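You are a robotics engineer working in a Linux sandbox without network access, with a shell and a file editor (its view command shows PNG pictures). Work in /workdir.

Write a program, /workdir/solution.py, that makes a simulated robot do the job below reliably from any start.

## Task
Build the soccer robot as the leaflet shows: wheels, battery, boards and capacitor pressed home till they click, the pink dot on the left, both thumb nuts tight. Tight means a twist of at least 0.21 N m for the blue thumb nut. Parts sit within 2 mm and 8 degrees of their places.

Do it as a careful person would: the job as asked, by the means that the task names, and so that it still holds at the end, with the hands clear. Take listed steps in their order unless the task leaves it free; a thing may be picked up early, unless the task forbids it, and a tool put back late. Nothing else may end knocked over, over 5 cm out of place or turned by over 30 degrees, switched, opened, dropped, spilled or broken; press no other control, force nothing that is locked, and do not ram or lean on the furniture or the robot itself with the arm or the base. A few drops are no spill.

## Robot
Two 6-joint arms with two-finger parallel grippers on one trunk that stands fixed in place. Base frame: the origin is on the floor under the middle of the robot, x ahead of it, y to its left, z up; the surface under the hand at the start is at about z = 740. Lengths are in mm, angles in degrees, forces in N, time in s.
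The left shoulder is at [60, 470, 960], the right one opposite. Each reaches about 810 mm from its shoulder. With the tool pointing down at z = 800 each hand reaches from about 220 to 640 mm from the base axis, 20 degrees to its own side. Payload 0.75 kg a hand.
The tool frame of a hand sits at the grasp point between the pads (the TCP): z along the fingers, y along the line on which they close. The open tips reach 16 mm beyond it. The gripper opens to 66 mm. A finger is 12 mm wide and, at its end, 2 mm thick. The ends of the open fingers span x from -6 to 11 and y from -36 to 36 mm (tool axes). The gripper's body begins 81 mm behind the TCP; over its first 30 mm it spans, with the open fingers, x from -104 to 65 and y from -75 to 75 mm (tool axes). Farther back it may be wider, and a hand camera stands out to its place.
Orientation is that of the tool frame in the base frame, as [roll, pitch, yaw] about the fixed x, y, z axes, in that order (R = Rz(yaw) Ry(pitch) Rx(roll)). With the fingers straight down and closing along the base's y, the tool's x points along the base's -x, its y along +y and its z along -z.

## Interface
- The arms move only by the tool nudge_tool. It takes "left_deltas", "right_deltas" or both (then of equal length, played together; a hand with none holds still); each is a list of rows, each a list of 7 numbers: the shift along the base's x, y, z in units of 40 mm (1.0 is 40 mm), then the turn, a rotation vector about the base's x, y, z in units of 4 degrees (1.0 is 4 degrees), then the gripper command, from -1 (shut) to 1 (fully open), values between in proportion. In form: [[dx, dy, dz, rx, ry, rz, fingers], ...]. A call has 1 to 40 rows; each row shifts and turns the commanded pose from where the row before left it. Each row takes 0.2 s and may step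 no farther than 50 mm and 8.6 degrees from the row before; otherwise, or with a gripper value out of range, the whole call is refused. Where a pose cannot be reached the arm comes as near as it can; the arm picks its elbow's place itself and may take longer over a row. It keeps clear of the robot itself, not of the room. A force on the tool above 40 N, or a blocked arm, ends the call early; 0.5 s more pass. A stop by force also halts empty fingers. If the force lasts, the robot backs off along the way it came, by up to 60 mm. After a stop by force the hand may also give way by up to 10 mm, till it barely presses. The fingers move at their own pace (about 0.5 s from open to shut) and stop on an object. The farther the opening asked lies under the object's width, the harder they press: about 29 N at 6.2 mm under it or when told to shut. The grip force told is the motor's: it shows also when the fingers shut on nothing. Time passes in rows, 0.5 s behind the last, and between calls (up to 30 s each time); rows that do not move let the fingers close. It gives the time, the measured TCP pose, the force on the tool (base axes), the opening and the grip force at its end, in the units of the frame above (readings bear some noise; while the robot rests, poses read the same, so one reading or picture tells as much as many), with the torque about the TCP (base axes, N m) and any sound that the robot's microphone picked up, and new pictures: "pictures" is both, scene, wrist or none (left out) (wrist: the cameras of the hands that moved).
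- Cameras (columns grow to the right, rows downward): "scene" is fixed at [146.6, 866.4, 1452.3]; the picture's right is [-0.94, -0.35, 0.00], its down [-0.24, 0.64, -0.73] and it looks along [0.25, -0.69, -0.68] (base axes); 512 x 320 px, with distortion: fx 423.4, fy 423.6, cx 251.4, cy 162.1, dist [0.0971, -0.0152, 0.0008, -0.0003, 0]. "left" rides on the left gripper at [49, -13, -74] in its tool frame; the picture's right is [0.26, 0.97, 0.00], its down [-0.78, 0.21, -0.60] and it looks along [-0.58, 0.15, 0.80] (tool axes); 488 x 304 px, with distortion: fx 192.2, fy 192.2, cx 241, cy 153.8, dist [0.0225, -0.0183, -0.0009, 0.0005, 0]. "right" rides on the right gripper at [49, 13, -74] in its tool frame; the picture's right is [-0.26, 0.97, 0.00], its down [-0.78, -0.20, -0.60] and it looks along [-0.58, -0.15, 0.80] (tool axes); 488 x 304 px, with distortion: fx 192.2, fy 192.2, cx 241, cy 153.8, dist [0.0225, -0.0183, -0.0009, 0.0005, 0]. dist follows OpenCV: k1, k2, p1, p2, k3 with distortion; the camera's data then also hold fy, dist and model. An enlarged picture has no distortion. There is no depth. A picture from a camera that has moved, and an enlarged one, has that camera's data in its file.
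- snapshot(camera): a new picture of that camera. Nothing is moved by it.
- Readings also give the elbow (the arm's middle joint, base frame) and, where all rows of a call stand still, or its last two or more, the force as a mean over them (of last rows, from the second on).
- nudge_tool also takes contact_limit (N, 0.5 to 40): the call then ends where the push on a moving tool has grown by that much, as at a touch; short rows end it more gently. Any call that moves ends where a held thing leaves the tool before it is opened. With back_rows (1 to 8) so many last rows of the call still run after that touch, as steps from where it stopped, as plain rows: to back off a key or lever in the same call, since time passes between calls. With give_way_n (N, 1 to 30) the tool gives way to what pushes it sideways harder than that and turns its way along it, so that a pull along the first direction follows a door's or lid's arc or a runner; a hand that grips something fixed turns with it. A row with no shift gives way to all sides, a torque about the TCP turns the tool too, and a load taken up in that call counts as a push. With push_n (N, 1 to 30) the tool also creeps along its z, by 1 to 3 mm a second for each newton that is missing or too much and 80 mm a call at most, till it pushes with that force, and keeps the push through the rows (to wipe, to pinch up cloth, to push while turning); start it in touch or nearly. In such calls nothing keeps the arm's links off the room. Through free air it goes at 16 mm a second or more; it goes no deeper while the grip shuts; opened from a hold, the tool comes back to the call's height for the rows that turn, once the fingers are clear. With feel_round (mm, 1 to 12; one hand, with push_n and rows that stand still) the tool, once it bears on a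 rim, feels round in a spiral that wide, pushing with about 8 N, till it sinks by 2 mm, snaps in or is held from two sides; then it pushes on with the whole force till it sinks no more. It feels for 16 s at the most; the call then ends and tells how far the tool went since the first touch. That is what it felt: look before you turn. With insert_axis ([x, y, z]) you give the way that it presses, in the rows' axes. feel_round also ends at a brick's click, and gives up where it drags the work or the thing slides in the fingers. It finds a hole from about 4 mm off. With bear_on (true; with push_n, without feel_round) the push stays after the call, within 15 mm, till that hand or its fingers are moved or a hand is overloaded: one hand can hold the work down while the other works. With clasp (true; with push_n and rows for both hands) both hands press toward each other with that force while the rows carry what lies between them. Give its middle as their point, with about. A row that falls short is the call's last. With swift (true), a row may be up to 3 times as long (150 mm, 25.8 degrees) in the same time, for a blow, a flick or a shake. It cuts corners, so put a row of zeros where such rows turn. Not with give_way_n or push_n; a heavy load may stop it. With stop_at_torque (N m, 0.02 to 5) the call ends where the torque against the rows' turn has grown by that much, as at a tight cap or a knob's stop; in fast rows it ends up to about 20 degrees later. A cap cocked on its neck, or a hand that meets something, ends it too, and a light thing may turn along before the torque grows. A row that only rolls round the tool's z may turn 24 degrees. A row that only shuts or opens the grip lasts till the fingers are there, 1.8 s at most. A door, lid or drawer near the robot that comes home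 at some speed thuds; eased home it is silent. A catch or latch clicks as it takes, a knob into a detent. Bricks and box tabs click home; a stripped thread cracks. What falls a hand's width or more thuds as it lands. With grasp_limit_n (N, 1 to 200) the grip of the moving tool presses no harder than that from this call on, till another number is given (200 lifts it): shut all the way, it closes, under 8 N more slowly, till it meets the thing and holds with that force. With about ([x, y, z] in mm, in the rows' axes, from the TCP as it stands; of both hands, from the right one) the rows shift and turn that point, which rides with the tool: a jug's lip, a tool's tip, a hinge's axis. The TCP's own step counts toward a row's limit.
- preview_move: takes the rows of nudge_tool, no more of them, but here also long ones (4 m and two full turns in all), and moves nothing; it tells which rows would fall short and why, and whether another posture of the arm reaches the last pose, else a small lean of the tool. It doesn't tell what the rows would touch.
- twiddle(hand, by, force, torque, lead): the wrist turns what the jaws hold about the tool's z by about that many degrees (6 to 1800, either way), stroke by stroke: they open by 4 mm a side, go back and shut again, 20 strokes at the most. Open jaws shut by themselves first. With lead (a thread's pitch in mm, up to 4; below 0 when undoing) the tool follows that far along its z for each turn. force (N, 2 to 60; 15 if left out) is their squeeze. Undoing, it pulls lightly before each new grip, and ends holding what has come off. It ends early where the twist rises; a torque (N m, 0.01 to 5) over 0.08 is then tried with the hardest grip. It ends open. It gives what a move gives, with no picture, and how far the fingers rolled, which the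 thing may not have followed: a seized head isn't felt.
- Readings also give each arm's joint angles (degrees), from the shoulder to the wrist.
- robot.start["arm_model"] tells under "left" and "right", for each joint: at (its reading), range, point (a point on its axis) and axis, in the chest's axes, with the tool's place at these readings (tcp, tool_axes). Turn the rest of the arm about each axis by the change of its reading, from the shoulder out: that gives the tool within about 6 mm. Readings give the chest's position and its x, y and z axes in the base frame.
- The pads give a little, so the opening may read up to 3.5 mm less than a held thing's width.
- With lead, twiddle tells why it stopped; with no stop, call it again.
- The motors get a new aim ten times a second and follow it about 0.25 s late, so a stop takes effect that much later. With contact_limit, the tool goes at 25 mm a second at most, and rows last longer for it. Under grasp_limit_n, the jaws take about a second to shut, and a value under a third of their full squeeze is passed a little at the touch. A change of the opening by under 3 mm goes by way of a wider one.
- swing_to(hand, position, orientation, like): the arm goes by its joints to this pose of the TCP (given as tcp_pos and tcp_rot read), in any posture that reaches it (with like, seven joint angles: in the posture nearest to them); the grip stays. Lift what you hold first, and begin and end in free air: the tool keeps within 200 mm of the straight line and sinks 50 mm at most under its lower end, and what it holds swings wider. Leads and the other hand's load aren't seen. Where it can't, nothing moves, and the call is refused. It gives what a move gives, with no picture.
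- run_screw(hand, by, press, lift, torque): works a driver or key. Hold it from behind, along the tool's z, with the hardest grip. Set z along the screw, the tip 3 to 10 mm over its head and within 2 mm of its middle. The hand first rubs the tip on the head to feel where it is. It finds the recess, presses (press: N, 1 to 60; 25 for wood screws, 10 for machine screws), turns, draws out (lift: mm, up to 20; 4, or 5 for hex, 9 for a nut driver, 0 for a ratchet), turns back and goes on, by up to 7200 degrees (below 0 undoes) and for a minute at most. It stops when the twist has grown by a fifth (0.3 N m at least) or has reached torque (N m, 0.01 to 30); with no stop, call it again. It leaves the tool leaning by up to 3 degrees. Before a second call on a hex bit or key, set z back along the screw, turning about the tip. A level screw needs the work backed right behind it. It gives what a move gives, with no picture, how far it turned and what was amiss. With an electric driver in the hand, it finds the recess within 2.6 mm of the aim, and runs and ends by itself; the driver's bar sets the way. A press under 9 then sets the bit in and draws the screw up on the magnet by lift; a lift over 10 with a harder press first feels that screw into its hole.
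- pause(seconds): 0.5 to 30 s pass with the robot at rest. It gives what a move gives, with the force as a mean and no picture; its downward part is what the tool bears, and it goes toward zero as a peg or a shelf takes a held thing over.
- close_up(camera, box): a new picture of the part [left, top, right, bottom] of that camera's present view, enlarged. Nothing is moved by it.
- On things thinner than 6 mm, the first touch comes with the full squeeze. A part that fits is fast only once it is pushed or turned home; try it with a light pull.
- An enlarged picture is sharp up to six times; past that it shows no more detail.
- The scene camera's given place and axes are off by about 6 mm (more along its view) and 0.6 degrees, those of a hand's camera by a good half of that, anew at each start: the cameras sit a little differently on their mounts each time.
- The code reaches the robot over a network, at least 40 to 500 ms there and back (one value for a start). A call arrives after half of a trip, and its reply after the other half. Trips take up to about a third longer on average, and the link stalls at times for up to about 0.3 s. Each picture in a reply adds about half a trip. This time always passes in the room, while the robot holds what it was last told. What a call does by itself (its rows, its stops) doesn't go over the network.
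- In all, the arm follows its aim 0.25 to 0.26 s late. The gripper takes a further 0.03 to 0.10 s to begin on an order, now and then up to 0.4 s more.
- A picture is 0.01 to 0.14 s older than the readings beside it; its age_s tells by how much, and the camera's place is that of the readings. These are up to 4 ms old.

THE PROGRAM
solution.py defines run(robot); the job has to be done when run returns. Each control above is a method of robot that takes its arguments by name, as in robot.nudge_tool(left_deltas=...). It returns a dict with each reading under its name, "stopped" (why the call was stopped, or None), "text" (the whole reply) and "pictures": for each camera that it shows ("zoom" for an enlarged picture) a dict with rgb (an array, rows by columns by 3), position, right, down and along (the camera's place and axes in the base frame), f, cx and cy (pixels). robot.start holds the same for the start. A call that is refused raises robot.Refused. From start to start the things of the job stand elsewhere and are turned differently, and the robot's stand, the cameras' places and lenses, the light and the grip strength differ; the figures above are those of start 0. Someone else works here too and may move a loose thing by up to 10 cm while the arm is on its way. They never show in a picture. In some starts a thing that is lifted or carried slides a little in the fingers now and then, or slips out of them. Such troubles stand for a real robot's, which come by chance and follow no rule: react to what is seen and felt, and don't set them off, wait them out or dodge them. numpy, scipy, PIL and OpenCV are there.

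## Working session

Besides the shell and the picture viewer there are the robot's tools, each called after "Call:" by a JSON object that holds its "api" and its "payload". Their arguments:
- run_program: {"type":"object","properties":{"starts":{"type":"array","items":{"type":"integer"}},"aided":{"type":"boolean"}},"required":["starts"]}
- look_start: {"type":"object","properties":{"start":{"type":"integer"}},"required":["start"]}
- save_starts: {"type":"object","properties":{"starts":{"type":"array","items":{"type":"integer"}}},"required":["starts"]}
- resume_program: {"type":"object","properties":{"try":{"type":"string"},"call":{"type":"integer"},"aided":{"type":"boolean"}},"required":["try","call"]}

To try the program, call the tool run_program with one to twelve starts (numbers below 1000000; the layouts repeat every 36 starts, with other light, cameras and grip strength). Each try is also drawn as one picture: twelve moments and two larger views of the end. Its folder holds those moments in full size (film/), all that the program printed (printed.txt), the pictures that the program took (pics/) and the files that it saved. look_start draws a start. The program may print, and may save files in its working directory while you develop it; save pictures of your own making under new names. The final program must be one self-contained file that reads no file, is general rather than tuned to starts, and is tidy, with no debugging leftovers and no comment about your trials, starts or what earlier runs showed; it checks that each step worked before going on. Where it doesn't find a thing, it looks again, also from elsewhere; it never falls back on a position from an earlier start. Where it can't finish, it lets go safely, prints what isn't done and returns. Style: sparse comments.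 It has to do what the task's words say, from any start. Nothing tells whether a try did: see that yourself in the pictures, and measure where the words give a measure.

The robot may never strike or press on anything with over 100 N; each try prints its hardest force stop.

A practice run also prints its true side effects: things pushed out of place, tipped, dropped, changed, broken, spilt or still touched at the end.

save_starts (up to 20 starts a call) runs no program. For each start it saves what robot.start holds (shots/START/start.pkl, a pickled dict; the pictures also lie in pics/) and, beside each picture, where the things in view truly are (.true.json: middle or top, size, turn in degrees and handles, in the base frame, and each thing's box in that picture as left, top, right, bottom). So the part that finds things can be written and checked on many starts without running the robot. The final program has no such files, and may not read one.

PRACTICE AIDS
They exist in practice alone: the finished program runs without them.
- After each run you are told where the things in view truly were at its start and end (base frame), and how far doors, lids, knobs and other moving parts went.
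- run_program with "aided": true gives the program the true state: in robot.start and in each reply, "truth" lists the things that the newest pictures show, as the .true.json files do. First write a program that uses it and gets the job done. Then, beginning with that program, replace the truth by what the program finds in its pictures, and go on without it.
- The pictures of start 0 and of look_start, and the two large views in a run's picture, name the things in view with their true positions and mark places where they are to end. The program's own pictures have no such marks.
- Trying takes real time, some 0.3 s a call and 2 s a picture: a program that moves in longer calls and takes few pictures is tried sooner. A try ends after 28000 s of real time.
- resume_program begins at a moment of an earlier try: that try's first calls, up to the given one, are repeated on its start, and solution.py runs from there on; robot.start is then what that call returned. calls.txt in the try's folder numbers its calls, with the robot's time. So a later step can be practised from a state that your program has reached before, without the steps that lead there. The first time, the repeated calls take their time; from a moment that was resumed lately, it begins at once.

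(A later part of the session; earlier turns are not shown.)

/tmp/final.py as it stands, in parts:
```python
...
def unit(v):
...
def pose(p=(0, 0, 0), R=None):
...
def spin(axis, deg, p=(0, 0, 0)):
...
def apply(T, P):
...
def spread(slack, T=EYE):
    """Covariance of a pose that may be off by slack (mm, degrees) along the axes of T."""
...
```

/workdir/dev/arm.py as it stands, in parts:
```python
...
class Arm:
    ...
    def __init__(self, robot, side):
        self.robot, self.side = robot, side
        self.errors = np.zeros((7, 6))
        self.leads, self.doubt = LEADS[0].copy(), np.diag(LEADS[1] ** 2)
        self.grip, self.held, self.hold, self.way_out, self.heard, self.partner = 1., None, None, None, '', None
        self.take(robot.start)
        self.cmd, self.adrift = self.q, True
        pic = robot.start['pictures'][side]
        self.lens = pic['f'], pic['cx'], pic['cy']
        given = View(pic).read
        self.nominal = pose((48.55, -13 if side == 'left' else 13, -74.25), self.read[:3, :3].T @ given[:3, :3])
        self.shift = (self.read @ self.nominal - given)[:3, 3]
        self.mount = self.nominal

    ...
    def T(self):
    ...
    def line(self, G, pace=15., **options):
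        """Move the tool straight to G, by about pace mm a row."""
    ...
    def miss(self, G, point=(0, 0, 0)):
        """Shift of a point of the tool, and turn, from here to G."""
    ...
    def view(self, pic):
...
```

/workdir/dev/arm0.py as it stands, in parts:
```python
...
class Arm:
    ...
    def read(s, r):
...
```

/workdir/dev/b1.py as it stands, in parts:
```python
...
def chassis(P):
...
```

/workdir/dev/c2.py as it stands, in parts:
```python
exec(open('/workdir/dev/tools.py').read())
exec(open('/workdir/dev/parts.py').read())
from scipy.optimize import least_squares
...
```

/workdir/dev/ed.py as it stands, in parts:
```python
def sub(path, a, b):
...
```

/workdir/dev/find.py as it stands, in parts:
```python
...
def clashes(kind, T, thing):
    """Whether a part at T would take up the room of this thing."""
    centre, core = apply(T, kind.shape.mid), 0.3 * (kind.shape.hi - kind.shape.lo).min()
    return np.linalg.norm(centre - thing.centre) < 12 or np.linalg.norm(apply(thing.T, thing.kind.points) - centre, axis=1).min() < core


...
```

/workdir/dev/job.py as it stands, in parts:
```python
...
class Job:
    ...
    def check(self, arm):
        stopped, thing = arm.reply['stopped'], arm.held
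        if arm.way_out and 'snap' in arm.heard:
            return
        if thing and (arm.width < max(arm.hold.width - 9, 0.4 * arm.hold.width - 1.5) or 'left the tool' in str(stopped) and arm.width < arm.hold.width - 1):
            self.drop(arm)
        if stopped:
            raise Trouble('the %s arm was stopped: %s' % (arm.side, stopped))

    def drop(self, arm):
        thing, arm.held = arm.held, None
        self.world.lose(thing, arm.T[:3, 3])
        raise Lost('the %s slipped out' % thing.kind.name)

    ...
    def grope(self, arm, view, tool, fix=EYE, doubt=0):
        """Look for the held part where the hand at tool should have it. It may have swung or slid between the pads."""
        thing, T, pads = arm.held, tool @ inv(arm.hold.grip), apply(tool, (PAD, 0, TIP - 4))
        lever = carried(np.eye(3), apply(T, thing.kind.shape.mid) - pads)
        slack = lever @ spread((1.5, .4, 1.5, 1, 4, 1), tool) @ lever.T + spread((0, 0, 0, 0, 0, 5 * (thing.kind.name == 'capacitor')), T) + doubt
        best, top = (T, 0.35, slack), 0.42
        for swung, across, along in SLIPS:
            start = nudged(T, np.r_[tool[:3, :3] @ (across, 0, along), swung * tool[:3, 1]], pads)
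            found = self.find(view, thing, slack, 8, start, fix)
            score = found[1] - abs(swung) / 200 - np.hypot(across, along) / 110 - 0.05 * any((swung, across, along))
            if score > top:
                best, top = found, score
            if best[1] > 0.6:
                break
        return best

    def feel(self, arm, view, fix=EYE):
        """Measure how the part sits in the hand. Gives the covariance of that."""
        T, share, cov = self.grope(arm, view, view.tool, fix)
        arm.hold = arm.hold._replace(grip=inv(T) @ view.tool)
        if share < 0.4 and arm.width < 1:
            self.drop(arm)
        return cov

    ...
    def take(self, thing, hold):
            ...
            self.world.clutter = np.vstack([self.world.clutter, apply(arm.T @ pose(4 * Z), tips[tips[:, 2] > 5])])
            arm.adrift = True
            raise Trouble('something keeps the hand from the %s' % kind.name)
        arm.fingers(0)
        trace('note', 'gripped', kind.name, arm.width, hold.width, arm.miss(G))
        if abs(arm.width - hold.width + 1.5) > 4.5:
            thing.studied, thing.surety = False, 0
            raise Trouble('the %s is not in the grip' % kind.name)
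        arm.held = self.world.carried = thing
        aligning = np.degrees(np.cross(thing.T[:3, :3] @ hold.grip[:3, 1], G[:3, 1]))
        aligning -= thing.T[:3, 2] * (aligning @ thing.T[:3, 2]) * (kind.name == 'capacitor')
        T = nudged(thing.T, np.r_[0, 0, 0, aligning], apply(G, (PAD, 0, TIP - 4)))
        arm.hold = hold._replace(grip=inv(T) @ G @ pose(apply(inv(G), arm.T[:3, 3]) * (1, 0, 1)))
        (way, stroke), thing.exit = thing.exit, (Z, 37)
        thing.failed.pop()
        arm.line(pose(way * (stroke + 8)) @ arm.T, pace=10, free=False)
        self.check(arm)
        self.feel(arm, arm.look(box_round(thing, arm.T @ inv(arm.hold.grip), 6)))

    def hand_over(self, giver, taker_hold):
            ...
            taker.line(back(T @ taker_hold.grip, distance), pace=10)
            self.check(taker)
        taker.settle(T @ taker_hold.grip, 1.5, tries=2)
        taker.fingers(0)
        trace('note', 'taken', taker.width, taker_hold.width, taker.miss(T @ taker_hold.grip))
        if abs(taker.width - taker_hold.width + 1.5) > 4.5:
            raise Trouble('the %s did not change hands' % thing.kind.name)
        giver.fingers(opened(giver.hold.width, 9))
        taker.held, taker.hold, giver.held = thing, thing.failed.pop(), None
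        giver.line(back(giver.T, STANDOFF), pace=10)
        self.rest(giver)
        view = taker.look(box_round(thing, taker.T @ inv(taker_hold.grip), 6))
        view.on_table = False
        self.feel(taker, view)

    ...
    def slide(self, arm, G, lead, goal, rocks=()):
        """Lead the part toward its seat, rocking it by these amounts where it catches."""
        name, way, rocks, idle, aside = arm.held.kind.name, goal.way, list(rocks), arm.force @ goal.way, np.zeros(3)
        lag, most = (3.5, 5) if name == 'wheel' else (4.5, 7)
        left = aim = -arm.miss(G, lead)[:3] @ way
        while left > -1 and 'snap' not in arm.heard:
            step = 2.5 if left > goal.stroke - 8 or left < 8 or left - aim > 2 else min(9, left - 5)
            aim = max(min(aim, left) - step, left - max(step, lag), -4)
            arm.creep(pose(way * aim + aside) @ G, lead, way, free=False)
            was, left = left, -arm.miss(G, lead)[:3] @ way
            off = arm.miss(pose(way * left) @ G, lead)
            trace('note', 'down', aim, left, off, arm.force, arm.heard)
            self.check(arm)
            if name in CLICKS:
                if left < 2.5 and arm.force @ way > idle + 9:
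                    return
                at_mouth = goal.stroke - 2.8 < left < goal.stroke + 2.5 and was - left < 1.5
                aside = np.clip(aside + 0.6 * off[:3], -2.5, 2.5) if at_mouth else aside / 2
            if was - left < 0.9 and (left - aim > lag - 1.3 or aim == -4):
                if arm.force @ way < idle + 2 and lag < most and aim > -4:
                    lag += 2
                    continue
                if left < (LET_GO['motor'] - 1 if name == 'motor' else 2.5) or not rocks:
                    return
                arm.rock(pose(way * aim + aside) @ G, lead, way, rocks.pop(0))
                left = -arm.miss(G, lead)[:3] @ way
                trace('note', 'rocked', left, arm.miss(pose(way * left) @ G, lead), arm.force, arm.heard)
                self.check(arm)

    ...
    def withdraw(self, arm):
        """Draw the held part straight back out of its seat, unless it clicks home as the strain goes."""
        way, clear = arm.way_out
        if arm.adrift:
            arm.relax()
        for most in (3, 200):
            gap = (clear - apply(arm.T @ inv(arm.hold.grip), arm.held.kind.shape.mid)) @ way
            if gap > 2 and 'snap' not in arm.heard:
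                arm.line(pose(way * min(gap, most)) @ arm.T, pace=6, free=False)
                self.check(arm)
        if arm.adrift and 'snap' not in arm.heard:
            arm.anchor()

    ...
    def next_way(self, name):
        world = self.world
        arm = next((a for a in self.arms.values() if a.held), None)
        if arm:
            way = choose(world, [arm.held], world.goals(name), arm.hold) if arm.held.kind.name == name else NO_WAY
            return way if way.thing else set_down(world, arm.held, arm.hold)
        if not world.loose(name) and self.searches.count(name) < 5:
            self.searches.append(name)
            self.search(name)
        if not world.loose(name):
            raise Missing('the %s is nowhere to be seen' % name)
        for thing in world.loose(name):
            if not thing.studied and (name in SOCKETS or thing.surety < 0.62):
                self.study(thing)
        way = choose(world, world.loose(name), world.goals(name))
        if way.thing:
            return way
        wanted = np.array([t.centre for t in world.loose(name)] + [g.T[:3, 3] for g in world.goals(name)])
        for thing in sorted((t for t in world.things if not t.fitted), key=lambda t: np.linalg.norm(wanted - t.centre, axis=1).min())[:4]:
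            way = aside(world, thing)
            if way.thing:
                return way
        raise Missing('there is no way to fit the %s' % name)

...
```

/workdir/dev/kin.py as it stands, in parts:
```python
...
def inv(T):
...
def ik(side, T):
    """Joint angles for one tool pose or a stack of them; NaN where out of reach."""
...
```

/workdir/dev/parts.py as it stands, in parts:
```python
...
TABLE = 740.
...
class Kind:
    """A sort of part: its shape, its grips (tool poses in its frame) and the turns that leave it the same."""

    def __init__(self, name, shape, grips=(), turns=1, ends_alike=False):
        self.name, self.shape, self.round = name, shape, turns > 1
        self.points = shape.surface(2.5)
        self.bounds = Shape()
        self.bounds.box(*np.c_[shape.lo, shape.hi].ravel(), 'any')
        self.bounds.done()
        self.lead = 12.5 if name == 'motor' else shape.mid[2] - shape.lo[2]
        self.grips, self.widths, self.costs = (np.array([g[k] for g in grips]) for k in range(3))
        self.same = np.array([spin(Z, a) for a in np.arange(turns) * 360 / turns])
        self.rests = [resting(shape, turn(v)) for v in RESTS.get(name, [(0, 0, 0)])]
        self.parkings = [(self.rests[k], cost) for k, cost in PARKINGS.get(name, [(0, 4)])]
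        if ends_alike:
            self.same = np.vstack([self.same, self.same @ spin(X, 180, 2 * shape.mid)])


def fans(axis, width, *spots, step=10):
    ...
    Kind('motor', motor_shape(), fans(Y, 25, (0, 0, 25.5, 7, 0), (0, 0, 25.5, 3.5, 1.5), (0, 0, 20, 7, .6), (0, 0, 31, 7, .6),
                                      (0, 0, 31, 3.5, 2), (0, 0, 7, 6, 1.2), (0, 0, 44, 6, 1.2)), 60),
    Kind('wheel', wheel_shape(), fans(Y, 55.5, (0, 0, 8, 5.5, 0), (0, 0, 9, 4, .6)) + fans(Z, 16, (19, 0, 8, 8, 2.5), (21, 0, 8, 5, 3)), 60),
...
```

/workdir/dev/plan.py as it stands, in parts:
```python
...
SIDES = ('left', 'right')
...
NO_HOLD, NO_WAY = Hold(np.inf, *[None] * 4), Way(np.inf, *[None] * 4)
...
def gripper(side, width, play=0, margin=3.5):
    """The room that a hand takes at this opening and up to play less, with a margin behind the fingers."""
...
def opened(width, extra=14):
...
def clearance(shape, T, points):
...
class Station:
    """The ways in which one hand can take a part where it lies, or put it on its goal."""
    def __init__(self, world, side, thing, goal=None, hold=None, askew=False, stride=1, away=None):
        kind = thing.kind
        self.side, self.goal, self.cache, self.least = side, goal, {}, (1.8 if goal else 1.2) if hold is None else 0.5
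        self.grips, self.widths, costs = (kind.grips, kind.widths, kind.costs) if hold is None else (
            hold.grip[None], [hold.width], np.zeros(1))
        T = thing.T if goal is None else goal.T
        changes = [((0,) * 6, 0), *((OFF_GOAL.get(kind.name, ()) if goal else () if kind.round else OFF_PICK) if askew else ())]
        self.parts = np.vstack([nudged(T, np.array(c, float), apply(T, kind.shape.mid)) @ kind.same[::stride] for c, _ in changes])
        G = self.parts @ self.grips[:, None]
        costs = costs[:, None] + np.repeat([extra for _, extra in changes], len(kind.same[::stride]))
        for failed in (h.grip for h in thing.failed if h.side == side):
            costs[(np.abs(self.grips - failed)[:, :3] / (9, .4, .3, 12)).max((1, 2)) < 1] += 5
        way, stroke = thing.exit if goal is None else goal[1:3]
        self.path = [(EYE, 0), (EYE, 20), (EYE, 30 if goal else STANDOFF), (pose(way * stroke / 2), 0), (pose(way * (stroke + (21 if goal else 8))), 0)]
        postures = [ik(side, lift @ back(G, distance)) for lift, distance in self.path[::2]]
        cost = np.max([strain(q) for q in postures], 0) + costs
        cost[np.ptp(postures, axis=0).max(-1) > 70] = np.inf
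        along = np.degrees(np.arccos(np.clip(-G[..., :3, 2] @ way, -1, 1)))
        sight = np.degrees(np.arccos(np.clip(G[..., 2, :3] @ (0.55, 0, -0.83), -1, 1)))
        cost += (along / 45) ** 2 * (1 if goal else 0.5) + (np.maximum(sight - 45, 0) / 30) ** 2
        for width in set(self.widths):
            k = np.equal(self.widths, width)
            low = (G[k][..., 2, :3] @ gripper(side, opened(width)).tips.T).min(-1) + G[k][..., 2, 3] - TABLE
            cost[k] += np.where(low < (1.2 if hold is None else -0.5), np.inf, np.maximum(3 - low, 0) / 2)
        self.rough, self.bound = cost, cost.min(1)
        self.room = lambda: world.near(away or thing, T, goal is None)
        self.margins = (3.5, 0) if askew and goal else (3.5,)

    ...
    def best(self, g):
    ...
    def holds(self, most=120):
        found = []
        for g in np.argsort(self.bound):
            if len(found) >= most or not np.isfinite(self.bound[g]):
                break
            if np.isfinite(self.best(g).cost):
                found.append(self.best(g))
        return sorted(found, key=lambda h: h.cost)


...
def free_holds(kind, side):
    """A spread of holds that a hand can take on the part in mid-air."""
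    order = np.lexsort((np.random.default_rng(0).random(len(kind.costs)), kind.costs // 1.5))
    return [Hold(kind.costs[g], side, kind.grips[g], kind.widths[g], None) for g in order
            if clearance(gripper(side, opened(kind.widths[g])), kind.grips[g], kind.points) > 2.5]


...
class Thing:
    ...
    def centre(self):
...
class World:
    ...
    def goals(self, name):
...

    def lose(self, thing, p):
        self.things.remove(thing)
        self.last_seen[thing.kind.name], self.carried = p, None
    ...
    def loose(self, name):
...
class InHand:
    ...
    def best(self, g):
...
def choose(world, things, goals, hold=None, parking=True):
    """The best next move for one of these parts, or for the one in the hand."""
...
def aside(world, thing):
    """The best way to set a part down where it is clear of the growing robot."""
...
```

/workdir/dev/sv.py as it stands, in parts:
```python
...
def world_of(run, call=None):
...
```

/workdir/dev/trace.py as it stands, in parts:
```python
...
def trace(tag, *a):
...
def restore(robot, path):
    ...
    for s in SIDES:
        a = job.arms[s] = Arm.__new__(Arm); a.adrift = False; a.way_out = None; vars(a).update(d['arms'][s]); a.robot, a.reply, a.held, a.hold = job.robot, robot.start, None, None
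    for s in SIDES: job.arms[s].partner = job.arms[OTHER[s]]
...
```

View /workdir/v/a.png

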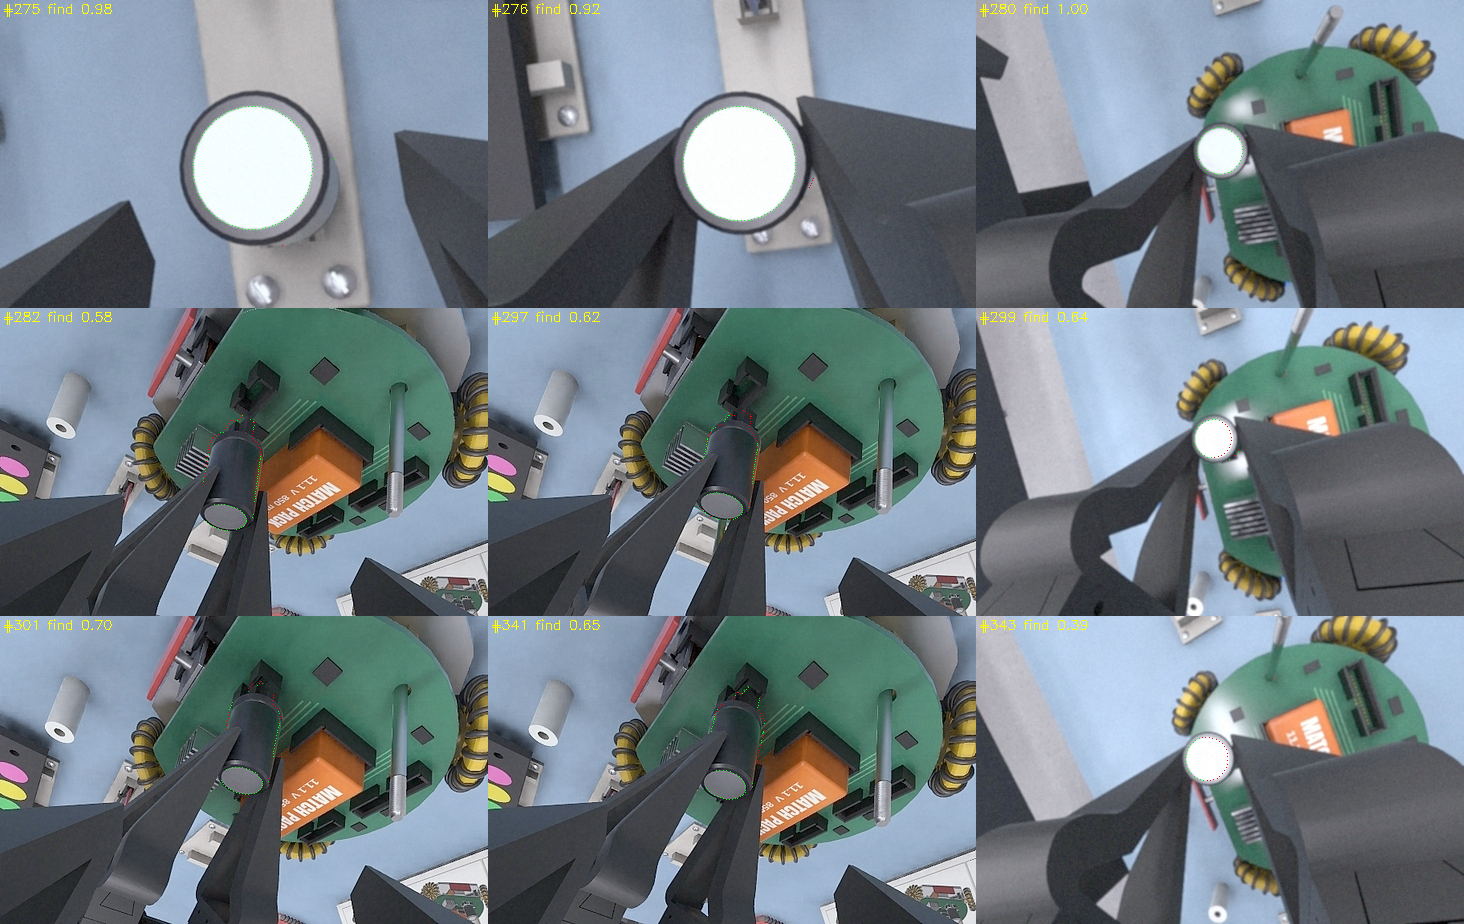

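View /workdir/v/b.png

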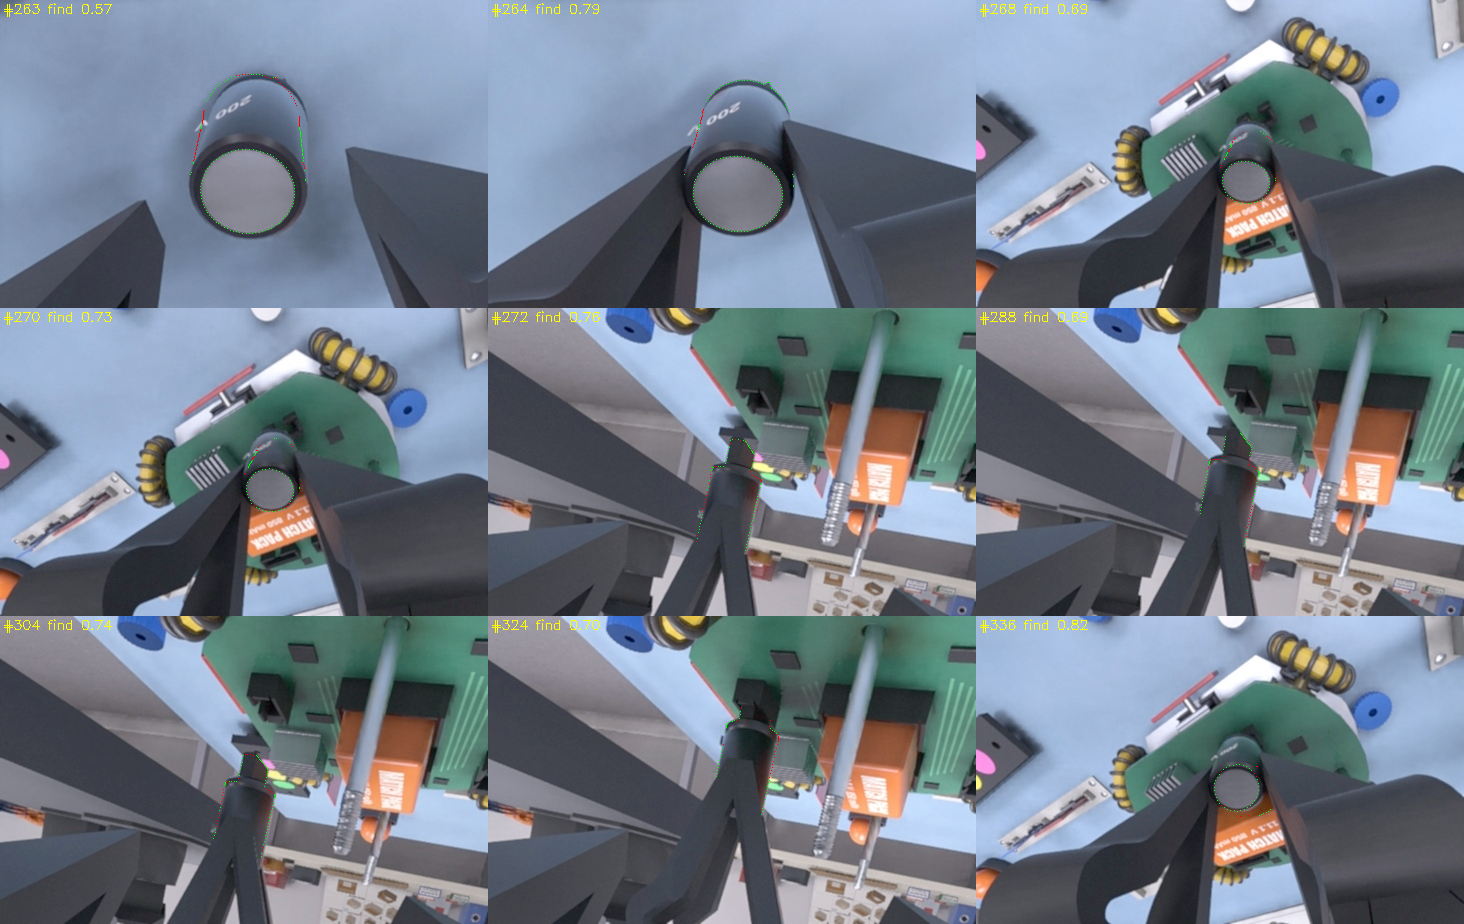

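```bash
cd /workdir/dev; cat > x.py <<'E'
from ed import *
# shaft grips
sub('parts.py', '''(0, 0, 31, 3.5, 2), (0, 0, 7, 6, 1.2), (0, 0, 44, 6, 1.2)), 60),''', '''(0, 0, 31, 3.5, 2), (0, 0, 7, 6, 1.2), (0, 0, 44, 6, 1.2)) +
         fans(Y, 4, (0, 0, 64, 4, 2), step=5), 60),''')
sub('parts.py', '''        self.same = np.array([spin(Z, a)''', '''        self.hanging = (self.widths < 5) & (name == 'motor')
        self.same = np.array([spin(Z, a)''')
sub('parts.py', '''    """A sort of part: its shape, its grips (tool poses in its frame) and the turns that leave it the same."""
''', '''    """A sort of part: its shape, its grips (tool poses in its frame) and the turns that leave it the same.
    A hanging grip only serves to carry the part upright."""
''')
sub('plan.py', '''        for failed in (h.grip for h in thing.failed''', '''        self.hanging = kind.hanging if hold is None else np.array([hold.width < 5 and kind.hanging.any()])
        costs[self.hanging & (T[2, 2] < 0.9)] = np.inf
        for failed in (h.grip for h in thing.failed''')
sub('plan.py', '''            if np.isfinite(self.best(g).cost):
                found.append(self.best(g))
''', '''            if not self.hanging[g] and np.isfinite(self.best(g).cost):
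                found.append(self.best(g))
''')
sub('plan.py', '''            if clearance(gripper(side, opened(kind.widths[g])), kind.grips[g], kind.points) > 2.5]''', '''            if not kind.hanging[g] and clearance(gripper(side, opened(kind.widths[g])), kind.grips[g], kind.points) > 2.5]''')
sub('plan.py', '''        for width in set(self.widths):''', '''        cost += np.maximum(30 - sight, 0) / 12 * (kind.name == 'capacitor' and goal is not None)
        for width in set(self.widths):''')
# out from under the assembly
sub('plan.py', '''    def lose(self, thing, p):''', '''    def sidestep(self, thing):
        """The shift that draws a part on the table out from under the assembly, so that it can be lifted."""
        out = unit((thing.centre - self.chassis.centre) * (1, 1, 0))
        shadow = cKDTree(np.vstack([apply(t.T, t.kind.points)[:, :2] for t in self.things if t.fitted]))
        P = apply(thing.T, thing.kind.points)
        steps = range(0, 46, 3) if P[:, 2].min() < TABLE + 20 else ()
        return out * next((d for d in steps if shadow.query((P + d * out)[:, :2], distance_upper_bound=9)[0].min() > 6), 0)

    def lose(self, thing, p):''')
sub('job.py', '''        arm.line(pose(way * (stroke + 8)) @ arm.T, pace=10, free=False)
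''', '''        if out.any():
            arm.line(pose(out + 2.5 * Z) @ arm.T, pace=5, free=False)
            self.check(arm)
        arm.line(pose(way * (stroke + 8)) @ arm.T, pace=10, free=False)
''')
sub('job.py', '''        (way, stroke), thing.exit = thing.exit, (Z, 37)
''', '''        (way, stroke), thing.exit, out = thing.exit, (Z, 37), self.world.sidestep(thing)
        trace('note', 'sidestep', out)
''')
# dropped or not
sub('job.py', '''or 'left the tool' in str(stopped) and arm.width < arm.hold.width - 1):''', '''or 'left the tool' in str(stopped) and arm.width < 0.4 * arm.hold.width):''')
sub('job.py', '''        thing, arm.held = arm.held, None
''', '''        trace('note', 'dropped at width', arm.width)
        thing, arm.held = arm.held, None
''')
sub('find.py', '''    return np.linalg.norm(centre - thing.centre) < 12 or np.linalg.norm(apply(thing.T, thing.kind.points) - centre, axis=1).min() < core
''', '''    skin = cKDTree(apply(thing.T, thing.kind.points))
    if kind is thing.kind and (skin.query(apply(T, kind.points), distance_upper_bound=5)[0] < 4).mean() > 0.35:
        return True
    return np.linalg.norm(centre - thing.centre) < 12 or skin.query(centre)[0] < core
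''')
sub('job.py', '''            way = aside(world, thing)
            if way.thing:
                return way
        raise Missing''', '''            cleared = copy(world)
            cleared.things = [t for t in world.things if t is not thing or t.kind.name == name]
            way = aside(world, thing) if thing in cleared.things or choose(cleared, world.loose(name), world.goals(name)).thing else NO_WAY
            if way.thing:
                return way
        raise Missing''')
# capacitor in the hand
sub('job.py', '''        slack = lever @ spread((1.5, .4, 1.5, 1, 4, 1), tool) @ lever.T + spread((0, 0, 0, 0, 0, 5 * (thing.kind.name == 'capacitor')), T) + doubt
''', '''        faint = thing.kind.name == 'capacitor'
        play = (1.5, .4, 1.5, 1, 4, 1) if not faint else (.8, .3, .7, .7, 3, .7) if arm.jolted else (.5, .3, .3, .4, 1, .4)
        slack = lever @ spread(play, tool) @ lever.T + spread((0, 0, 0, 0, 0, faint * (1 + arm.jolted)), T) + doubt
''')
sub('job.py', '''- 0.05 * any((swung, across, along))
''', '''- (0.13 if faint else 0.05) * any((swung, across, along))
''')
sub('job.py', '''        """Look for the held part where the hand at tool should have it. It may have swung or slid between the pads."""''',
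 '''        """Look for the held part where the hand at tool should have it. It may have swung or slid between the pads.
        The capacitor shows few edges, so till something has jolted it the way in which it was gripped counts for more."""''')
sub('job.py', '''        arm.hold = arm.hold._replace(grip=inv(T) @ view.tool)
''', '''        arm.hold, arm.jolted = arm.hold._replace(grip=inv(T) @ view.tool), False
''')
sub('job.py', '''        taker.held, taker.hold, giver.held = thing, thing.failed.pop(), None
''', '''        taker.held, taker.hold, taker.jolted, giver.held = thing, thing.failed.pop(), True, None
''')
sub('job.py', '''        left = aim = -arm.miss(G, lead)[:3] @ way
''', '''        left = aim = -arm.miss(G, lead)[:3] @ way
        arm.jolted = True
''')
sub('job.py', '''        way, clear = arm.way_out
        if arm.adrift:''', '''        (way, clear), arm.jolted = arm.way_out, True
        if arm.adrift:''')
sub('job.py', '''        arm.held = self.world.carried = thing
''', '''        arm.held, self.world.carried, arm.jolted = thing, thing, abs(thing.T[2, 2]) < 0.99
''')
sub('arm.py', '''        self.cmd, self.adrift = self.q, True
        pic =''', '''        self.cmd, self.adrift, self.jolted = self.q, True, False
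        pic =''')
sub('trace.py', "a.adrift = False; ", "a.adrift = a.jolted = False; ")
E
python3 x.py; cat > x4.py <<'E'
exec(open('/workdir/dev/sv.py').read())
import resource
run, call, p = (('045_start23', 312, (645, -15)), ('045_start26', 297, (638, -1)))[int(sys.argv[1])]
w = world_of(run, call)
for t in w.things: t.failed = []
m = min(w.loose('motor'), key=lambda t: np.linalg.norm(t.centre[:2] - p))
for s in SIDES:
    st = Station(w, s, m); H = sorted([st.best(g) for g in np.flatnonzero(np.isfinite(st.bound))], key=lambda h: h.cost)
    print(run, call, s, 'finite rough', np.isfinite(st.bound).sum(), [(round(float(h.cost), 1), h.grip[:3, 2].round(1).tolist(), h.width, ik(s, h.part @ h.grip)[1:3].round().tolist()) for h in H[:4]])
t0 = time.process_time(); way = choose(w, [m], w.goals('motor')); print('   way', way.cost, way.goal and way.goal.final, way.taker and way.taker.side, way.hold and way.hold.width, 'cpu %.0f' % (time.process_time() - t0), 'rss', resource.getrusage(0).ru_maxrss // 1024, flush=True)
w = world_of('045_start20', 1062); print([w.sidestep(t) for t in w.loose('nut')])
E
cd ..; ./mk; (./py dev/x4.py 0 > /tmp/o0 2>&1 & ./py dev/x4.py 1 > /tmp/o1 2>&1; wait); cat /tmp/o0 /tmp/o1;  W=150 ./tl 045_start21 2180 2320 "sight\|watch\|find" | grep -v " news" | head -70
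```

```text
045_start23 312 left finite rough 10 [(6.8, [0.9, 0.0, -0.5], np.int64(4), [68.0, 44.0]), (6.8, [-0.9, 0.0, -0.5], np.int64(4), [68.0, 44.0]), (8.2, [0.9, 0.0, -0.4], np.int64(4), [67.0, 48.0]), (8.2, [-0.9, 0.0, -0.4], np.int64(4), [67.0, 48.0])]
045_start23 312 right finite rough 46 [(4.4, [-0.8, 0.0, -0.6], np.int64(4), [67.0, 42.0]), (4.4, [0.8, 0.0, -0.6], np.int64(4), [67.0, 42.0]), (5.5, [-0.8, 0.0, -0.6], np.int64(4), [65.0, 42.0]), (5.5, [0.8, 0.0, -0.6], np.int64(4), [65.0, 42.0])]
   way 24.77507021804745 False None 4 cpu 21 rss 327
[array([ -0.05, -12.  ,  -0.  ]), array([-16.25,  17.66,  -0.  ])]
045_start26 297 left finite rough 28 [(5.9, [-0.8, 0.0, -0.6], np.int64(4), [66.0, 40.0]), (5.9, [0.8, 0.0, -0.6], np.int64(4), [66.0, 40.0]), (7.5, [0.8, 0.0, -0.6], np.int64(4), [66.0, 43.0]), (7.5, [-0.8, 0.0, -0.6], np.int64(4), [66.0, 43.0])]
045_start26 297 right finite rough 36 [(4.2, [-0.8, 0.0, -0.6], np.int64(4), [65.0, 46.0]), (4.2, [0.8, 0.0, -0.6], np.int64(4), [65.0, 46.0]), (4.2, [0.8, 0.0, -0.6], np.int64(4), [67.0, 39.0]), (4.2, [-0.8, 0.0, -0.6], np.int64(4), [67.0, 39.0])]
   way 15.769917215184735 None left 25 cpu 18 rss 329
[array([ -0.05, -12.  ,  -0.  ]), array([-16.25,  17.66,  -0.  ])]
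2180 down 6.3 10.8 [0.3 -0.6 0 -0.3 0.4 0.1] [-3.6 -3.4 5.9] 
2185 rocked 10.6 [-1. -1.7 0 -0.4 0.5 0.1] [1.6 0.4 7.3] 
2186 down 6.1 10.6 [-0.6 -0.9 0 -0.5 0.6 0.1] [0.5 3.1 7. ] 
2186 aim [-1.5 -1.5 -0.3 -0.5 0.5 0 ] [0.4 0.4 0.4 1.3 1. 1.2]
2186 left 10.3 [-1.6 -1.5 0 -0.5 0.5 0 ] [0.5 3.1 7. ] 
2189 down 7.8 10.0 [-1. -0.9 0 -0.3 0.7 -0.1] [13.2 13.6 11.9] 
2190 down 5.5 10.3 [-0.7 -0.9 0 -0.3 0.7 -0.2] [-8.7 -7.9 2.3] 
2191 down 3.8 10.2 [-1. -1. 0 -0.6 0.5 0.2] [-7.3 -7.1 5.4] 
2193 down 1.7 10.0 [-1.3 -1.1 0 -0.5 0.7 0.2] [1.7 2.7 12.1] 
2198 rocked 9.9 [-1.1 -1.2 0 -0.6 0.9 0.2] [-0.7 0.9 9.9] 
2199 down 1.4 10.0 [-1.2 -1.3 0 -0.6 0.6 0.2] [-12. -11.7 3.4] 
2199 aim [-1.3 -0.8 0 -1.4 0.1 0 ] [0.5 0.5 0.7 1.4 1. 1.4]
2199 left 10.0 [-1.3 -1. 0 -1.4 0.1 0 ] [-12. -11.7 3.4] 
2204 aim [-1.5 -0.2 -20.7 -1. 0.2 0 ] [0.4 0.4 0.3 1.1 0.9 1.2]
2207 near 11.3 [0.1 1.5 0 ] [-0.6 0.6 -0.1] [14.1 14.2 1. ]
2207 aim [0.6 1.9 -10.7 -0.9 0.7 0 ] [0.4 0.5 0.7 1.2 0.9 1.2]
2210 near 6.1 [0.3 2. 0 ] [0.2 0.2 0 ] [-12.5 -11.6 -2.1]
2211 near 3.0 [1.7 0.2 0 ] [0 -0.1 0 ] [-6.9 -7.1 0.1]
2213 aim [1.4 1.9 -15.9 0.3 -0.5 0 ] [0.4 0.5 0.7 1.2 0.9 1.2]
2216 near 13.9 [-1.1 0.4 0 ] [-0.4 0.2 0 ] [11. 11.1 0.9]
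2216 aim [-1. 0.2 -13.3 -0.6 0.1 0 ] [0.4 0.5 0.7 1.2 1. 1.2]
2219 near 6.3 [-1.2 0.2 0 ] [-0.4 0.7 -0.1] [11.7 11.9 1.4]
2220 near 0.1 [0.1 0.1 0 ] [-0.4 0.6 -0.1] [13.4 13.9 0.4]
2222 down 7.6 10.1 [-0.1 0.1 0 -0.9 0.8 0.2] [11.8 11.8 0.6] 
2223 down 5.6 10.2 [-0.3 -0.1 0 -1.3 1.4 0 ] [12.6 13.1 3.4] 
2228 rocked 9.8 [-1.9 -2.1 0 -0.5 0.6 0.1] [-6.3 -4.7 5.2] 
2229 down 5.3 9.6 [-1.8 -1.9 0 -0.5 0.6 0.1] [10.6 12.2 13.3] 
2229 aim [-2. -3.1 0 0.1 1. 0 ] [0.4 0.3 0.4 1.3 1. 1.2]
2229 left 10.0 [-2.1 -3.1 0 0.1 1. 0 ] [10.6 12.2 13.3] 
2231 down 7.5 9.8 [-1. -1.8 0 -0.3 0.2 -0.1] [-0.9 -0.2 6.3] 
2233 down 5.3 9.8 [-1.1 -2.1 0 -0.5 0.5 0.1] [9.7 11.5 15.5] 
2237 rocked 9.9 [-0.7 -1.8 0 -0.4 0.7 0.2] [1.4 2.7 10.3] 
2238 down 5.4 10.0 [-0.6 -1.8 0 -0.5 0.3 0.2] [-7.1 -7.2 4.7] 
2240 down 3.5 9.8 [-1. -1.9 0 -0.5 0.5 0.1] [7.2 9.4 15.8] 
2240 aim [-0.9 -1.8 0 -0.3 0.8 0 ] [0.5 0.5 0.7 1.3 1. 1.2]
2240 left 9.8 [-1. -1.8 0 -0.3 0.8 0 ] [7.2 9.4 15.8] 
2244 aim [-0.3 -0.6 -18.5 -0.1 0.9 0 ] [0.4 0.3 0.4 1.1 1. 1.2]
2247 near 12.5 [-0.1 0.5 0 ] [-0.4 0.7 0.1] [13.3 13.6 1.3]
2247 aim [0.1 0.8 -11.9 -0.8 0.5 0 ] [0.4 0.4 0.4 1.2 1. 1.2]
2250 near 6.5 [0 0.9 0 ] [-1. 0.7 0 ] [7.6 8.9 -0.4]
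2251 near 4.0 [-0.2 0.7 0 ] [-1. 0.8 -0.1] [12.5 12.6 0.4]
2253 down 11.5 9.9 [-0.8 0.6 0 0.2 0.2 0.2] [-12.5 -13.2 -1.6] 
2254 down 7.4 9.4 [-1.3 0 0 -0.1 0.1 0.3] [8.9 9.4 14.1] 
2255 down 4.9 9.4 [-1.6 -0.3 0 -0.5 0.4 0.2] [7.6 7.6 16.4] 
2260 rocked 9.5 [-1.8 -0.5 0 -0.6 0.6 0.1] [2.3 2.7 10.5] 
2261 down 5.0 9.6 [-1.6 -0.6 0 -0.3 0.4 0.1] [-2.2 -1.8 7. ] 
2261 aim [-1.7 -1.3 0 -0.3 0.2 0 ] [0.4 0.5 0.7 1.3 1. 1.2]
2261 left 9.6 [-1.7 -1.3 0 -0.3 0.2 0 ] [-2.2 -1.8 7. ] 
2266 down 7.1 9.4 [-1.9 -1.3 0 0 0.6 -0.1] [2.6 3. 8.7] 
2267 down 4.9 9.5 [-1.8 -1.2 0 -0.4 0.5 0 ] [10.3 12.2 14.2] 
2272 rocked 9.6 [-1. -0.8 0 -0.4 0.6 0.1] [8.5 9.1 14.5] 
2273 down 5.1 9.9 [-0.9 -0.8 0 -0.6 0.4 0.1] [-8.1 -5.9 3.6] 
2274 down 3.4 9.7 [-1. -0.9 0 -0.4 0.6 0 ] [1.7 2.6 10.3] 
2274 aim [-1. -1.1 0 -0.4 0.5 0 ] [0.5 0.4 0.4 1.3 1. 1.2]
2274 left 9.8 [-1. -1.1 0 -0.4 0.5 0 ] [1.7 2.6 10.3] 
2279 TROUBLE the nut does not go in
2279 WAY nut right 5.0 True None [0 0 -1. -2.9 4.1 19.5]
2293 aim [0.7 0 -17. -0.3 2.1 0 ] [0.7 0.6 1.2 1.4 1.9 1.4]
2306 aim [1.7 -0.1 -15.1 -0.8 0.8 0 ] [0.4 0.3 0.3 0.8 0.8 1.2]
2309 near 10.3 [0.7 -1. 0 ] [-0.1 0.1 -0.1] [-12. -12.3 -2.8]
2309 aim [-0.6 -1.1 -13.3 0.2 0.1 0 ] [0.5 0.4 0.6 0.8 0.9 1.4]
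2312 near 3.5 [0.8 -0.4 0 ] [0.1 -0.3 0 ] [3.1 3.3 3.8]
2313 down 11.0 6.0 [0.5 0.8 0 0.2 0 0 ] [4.1 3.6 2.8] 
2314 down 3.5 -0.8 [1.2 0.6 0 0.1 0.1 -0.1] [7.7 8.4 9.3] 
2315 down -3.3 -0.8 [1.3 0.4 0 -0.1 0 -0.1] [-11.2 -8.8 2.2] 
2317 down -4 -1.0 [0 -0.2 0 -0.3 0.3 0 ] [-1.3 -0.6 9.9] 
2317 aim [0.6 0.7 0.5 -0.2 0.1 0 ] [0.4 0.3 0.3 0.8 0.9 1.2]
2317 left -0.5 [0.6 0.7 0 -0.2 0.1 0 ] [-1.3 -0.6 9.9] 
```

```bash
cd /workdir; cat go; cat mk; ls dev; wc -l dev/{kin,vis,parts,arm,plan,find,job}.py
```

```text
#!/bin/bash
# go LAST [RUN CALL]
cd /workdir; if [ -n "$2" ]; then R="'$(ls -d /workdir/runs/$2*)/s$(printf %04d $3).pkl'"; else R=None; fi
echo "RESUME, LAST, MOST, T_CAP = $R, '$1', ${MOST:-4}, ${CAP:-70}" > dev/cfg.py; ./mk cfg.py t7.py
#!/bin/bash
cd /workdir/dev; cat kin.py vis.py parts.py arm.py plan.py $(ls find.py 2>/dev/null) job.py trace.py "$@" > ../solution.py; python3 -m py_compile ../solution.py
a2.py
a3.py
arm.py
arm0.py
b1.py
base.py
c1.py
c2.py
c3.py
c4.py
c5.py
cfg.py
d1.py
d2.py
dry.py
ed.py
feas.py
feas2.py
final.py
find.py
job.py
kin.py
lay.py
lint.py
m2.py
m_chassis.py
m_deck.py
m_parts.py
m_wheel.py
mock.py
mont.py
parts.py
plan.py
rect.py
s1.py
s2.py
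s3.py
s4.py
s5.py
s6.py
s7.py
s8.py
show.py
smoke.py
stub.py
sv.py
t1.py
t10.py
t2.py
t3.py
t4.py
t5.py
t6.py
t7.py
t8.py
t9.py
tools.py
trace.py
truth.py
vis.py
x.py
x2.py
x3.py
x4.py
    95 dev/kin.py
   369 dev/vis.py
   266 dev/parts.py
   285 dev/arm.py
   483 dev/plan.py
   283 dev/find.py
   931 dev/job.py
  2712 total
```

```bash
cd /workdir; CAP=62 MOST=12 ./go red; python3 dev/lint.py solution.py; time ./py dev/mock.py 044_start78 404 8 1 2>&1 | tail -20
```

```text
unused: ['overlay', 'nut_truth']
unknown attrs: set()
twice: ['run']
Traceback (most recent call last):
  File "/workdir/dev/mock.py", line 55, in <module>
    if left: job.persist(job.advance, lambda: len(job.undone()) < left, 20)
             ~~~~~~~~~~~^^^^^^^^^^^^^^^^^^^^^^^^^^^^^^^^^^^^^^^^^^^^^^^^^^^
  File "solution.py", line 2485, in persist
  File "solution.py", line 2500, in advance
  File "solution.py", line 2454, in next_way
  File "solution.py", line 1414, in choose
  File "solution.py", line 1125, in __init__
OverflowError: cannot convert float infinity to integer
real	0m39.612s
user	0m38.684s
sys	0m0.389s
```

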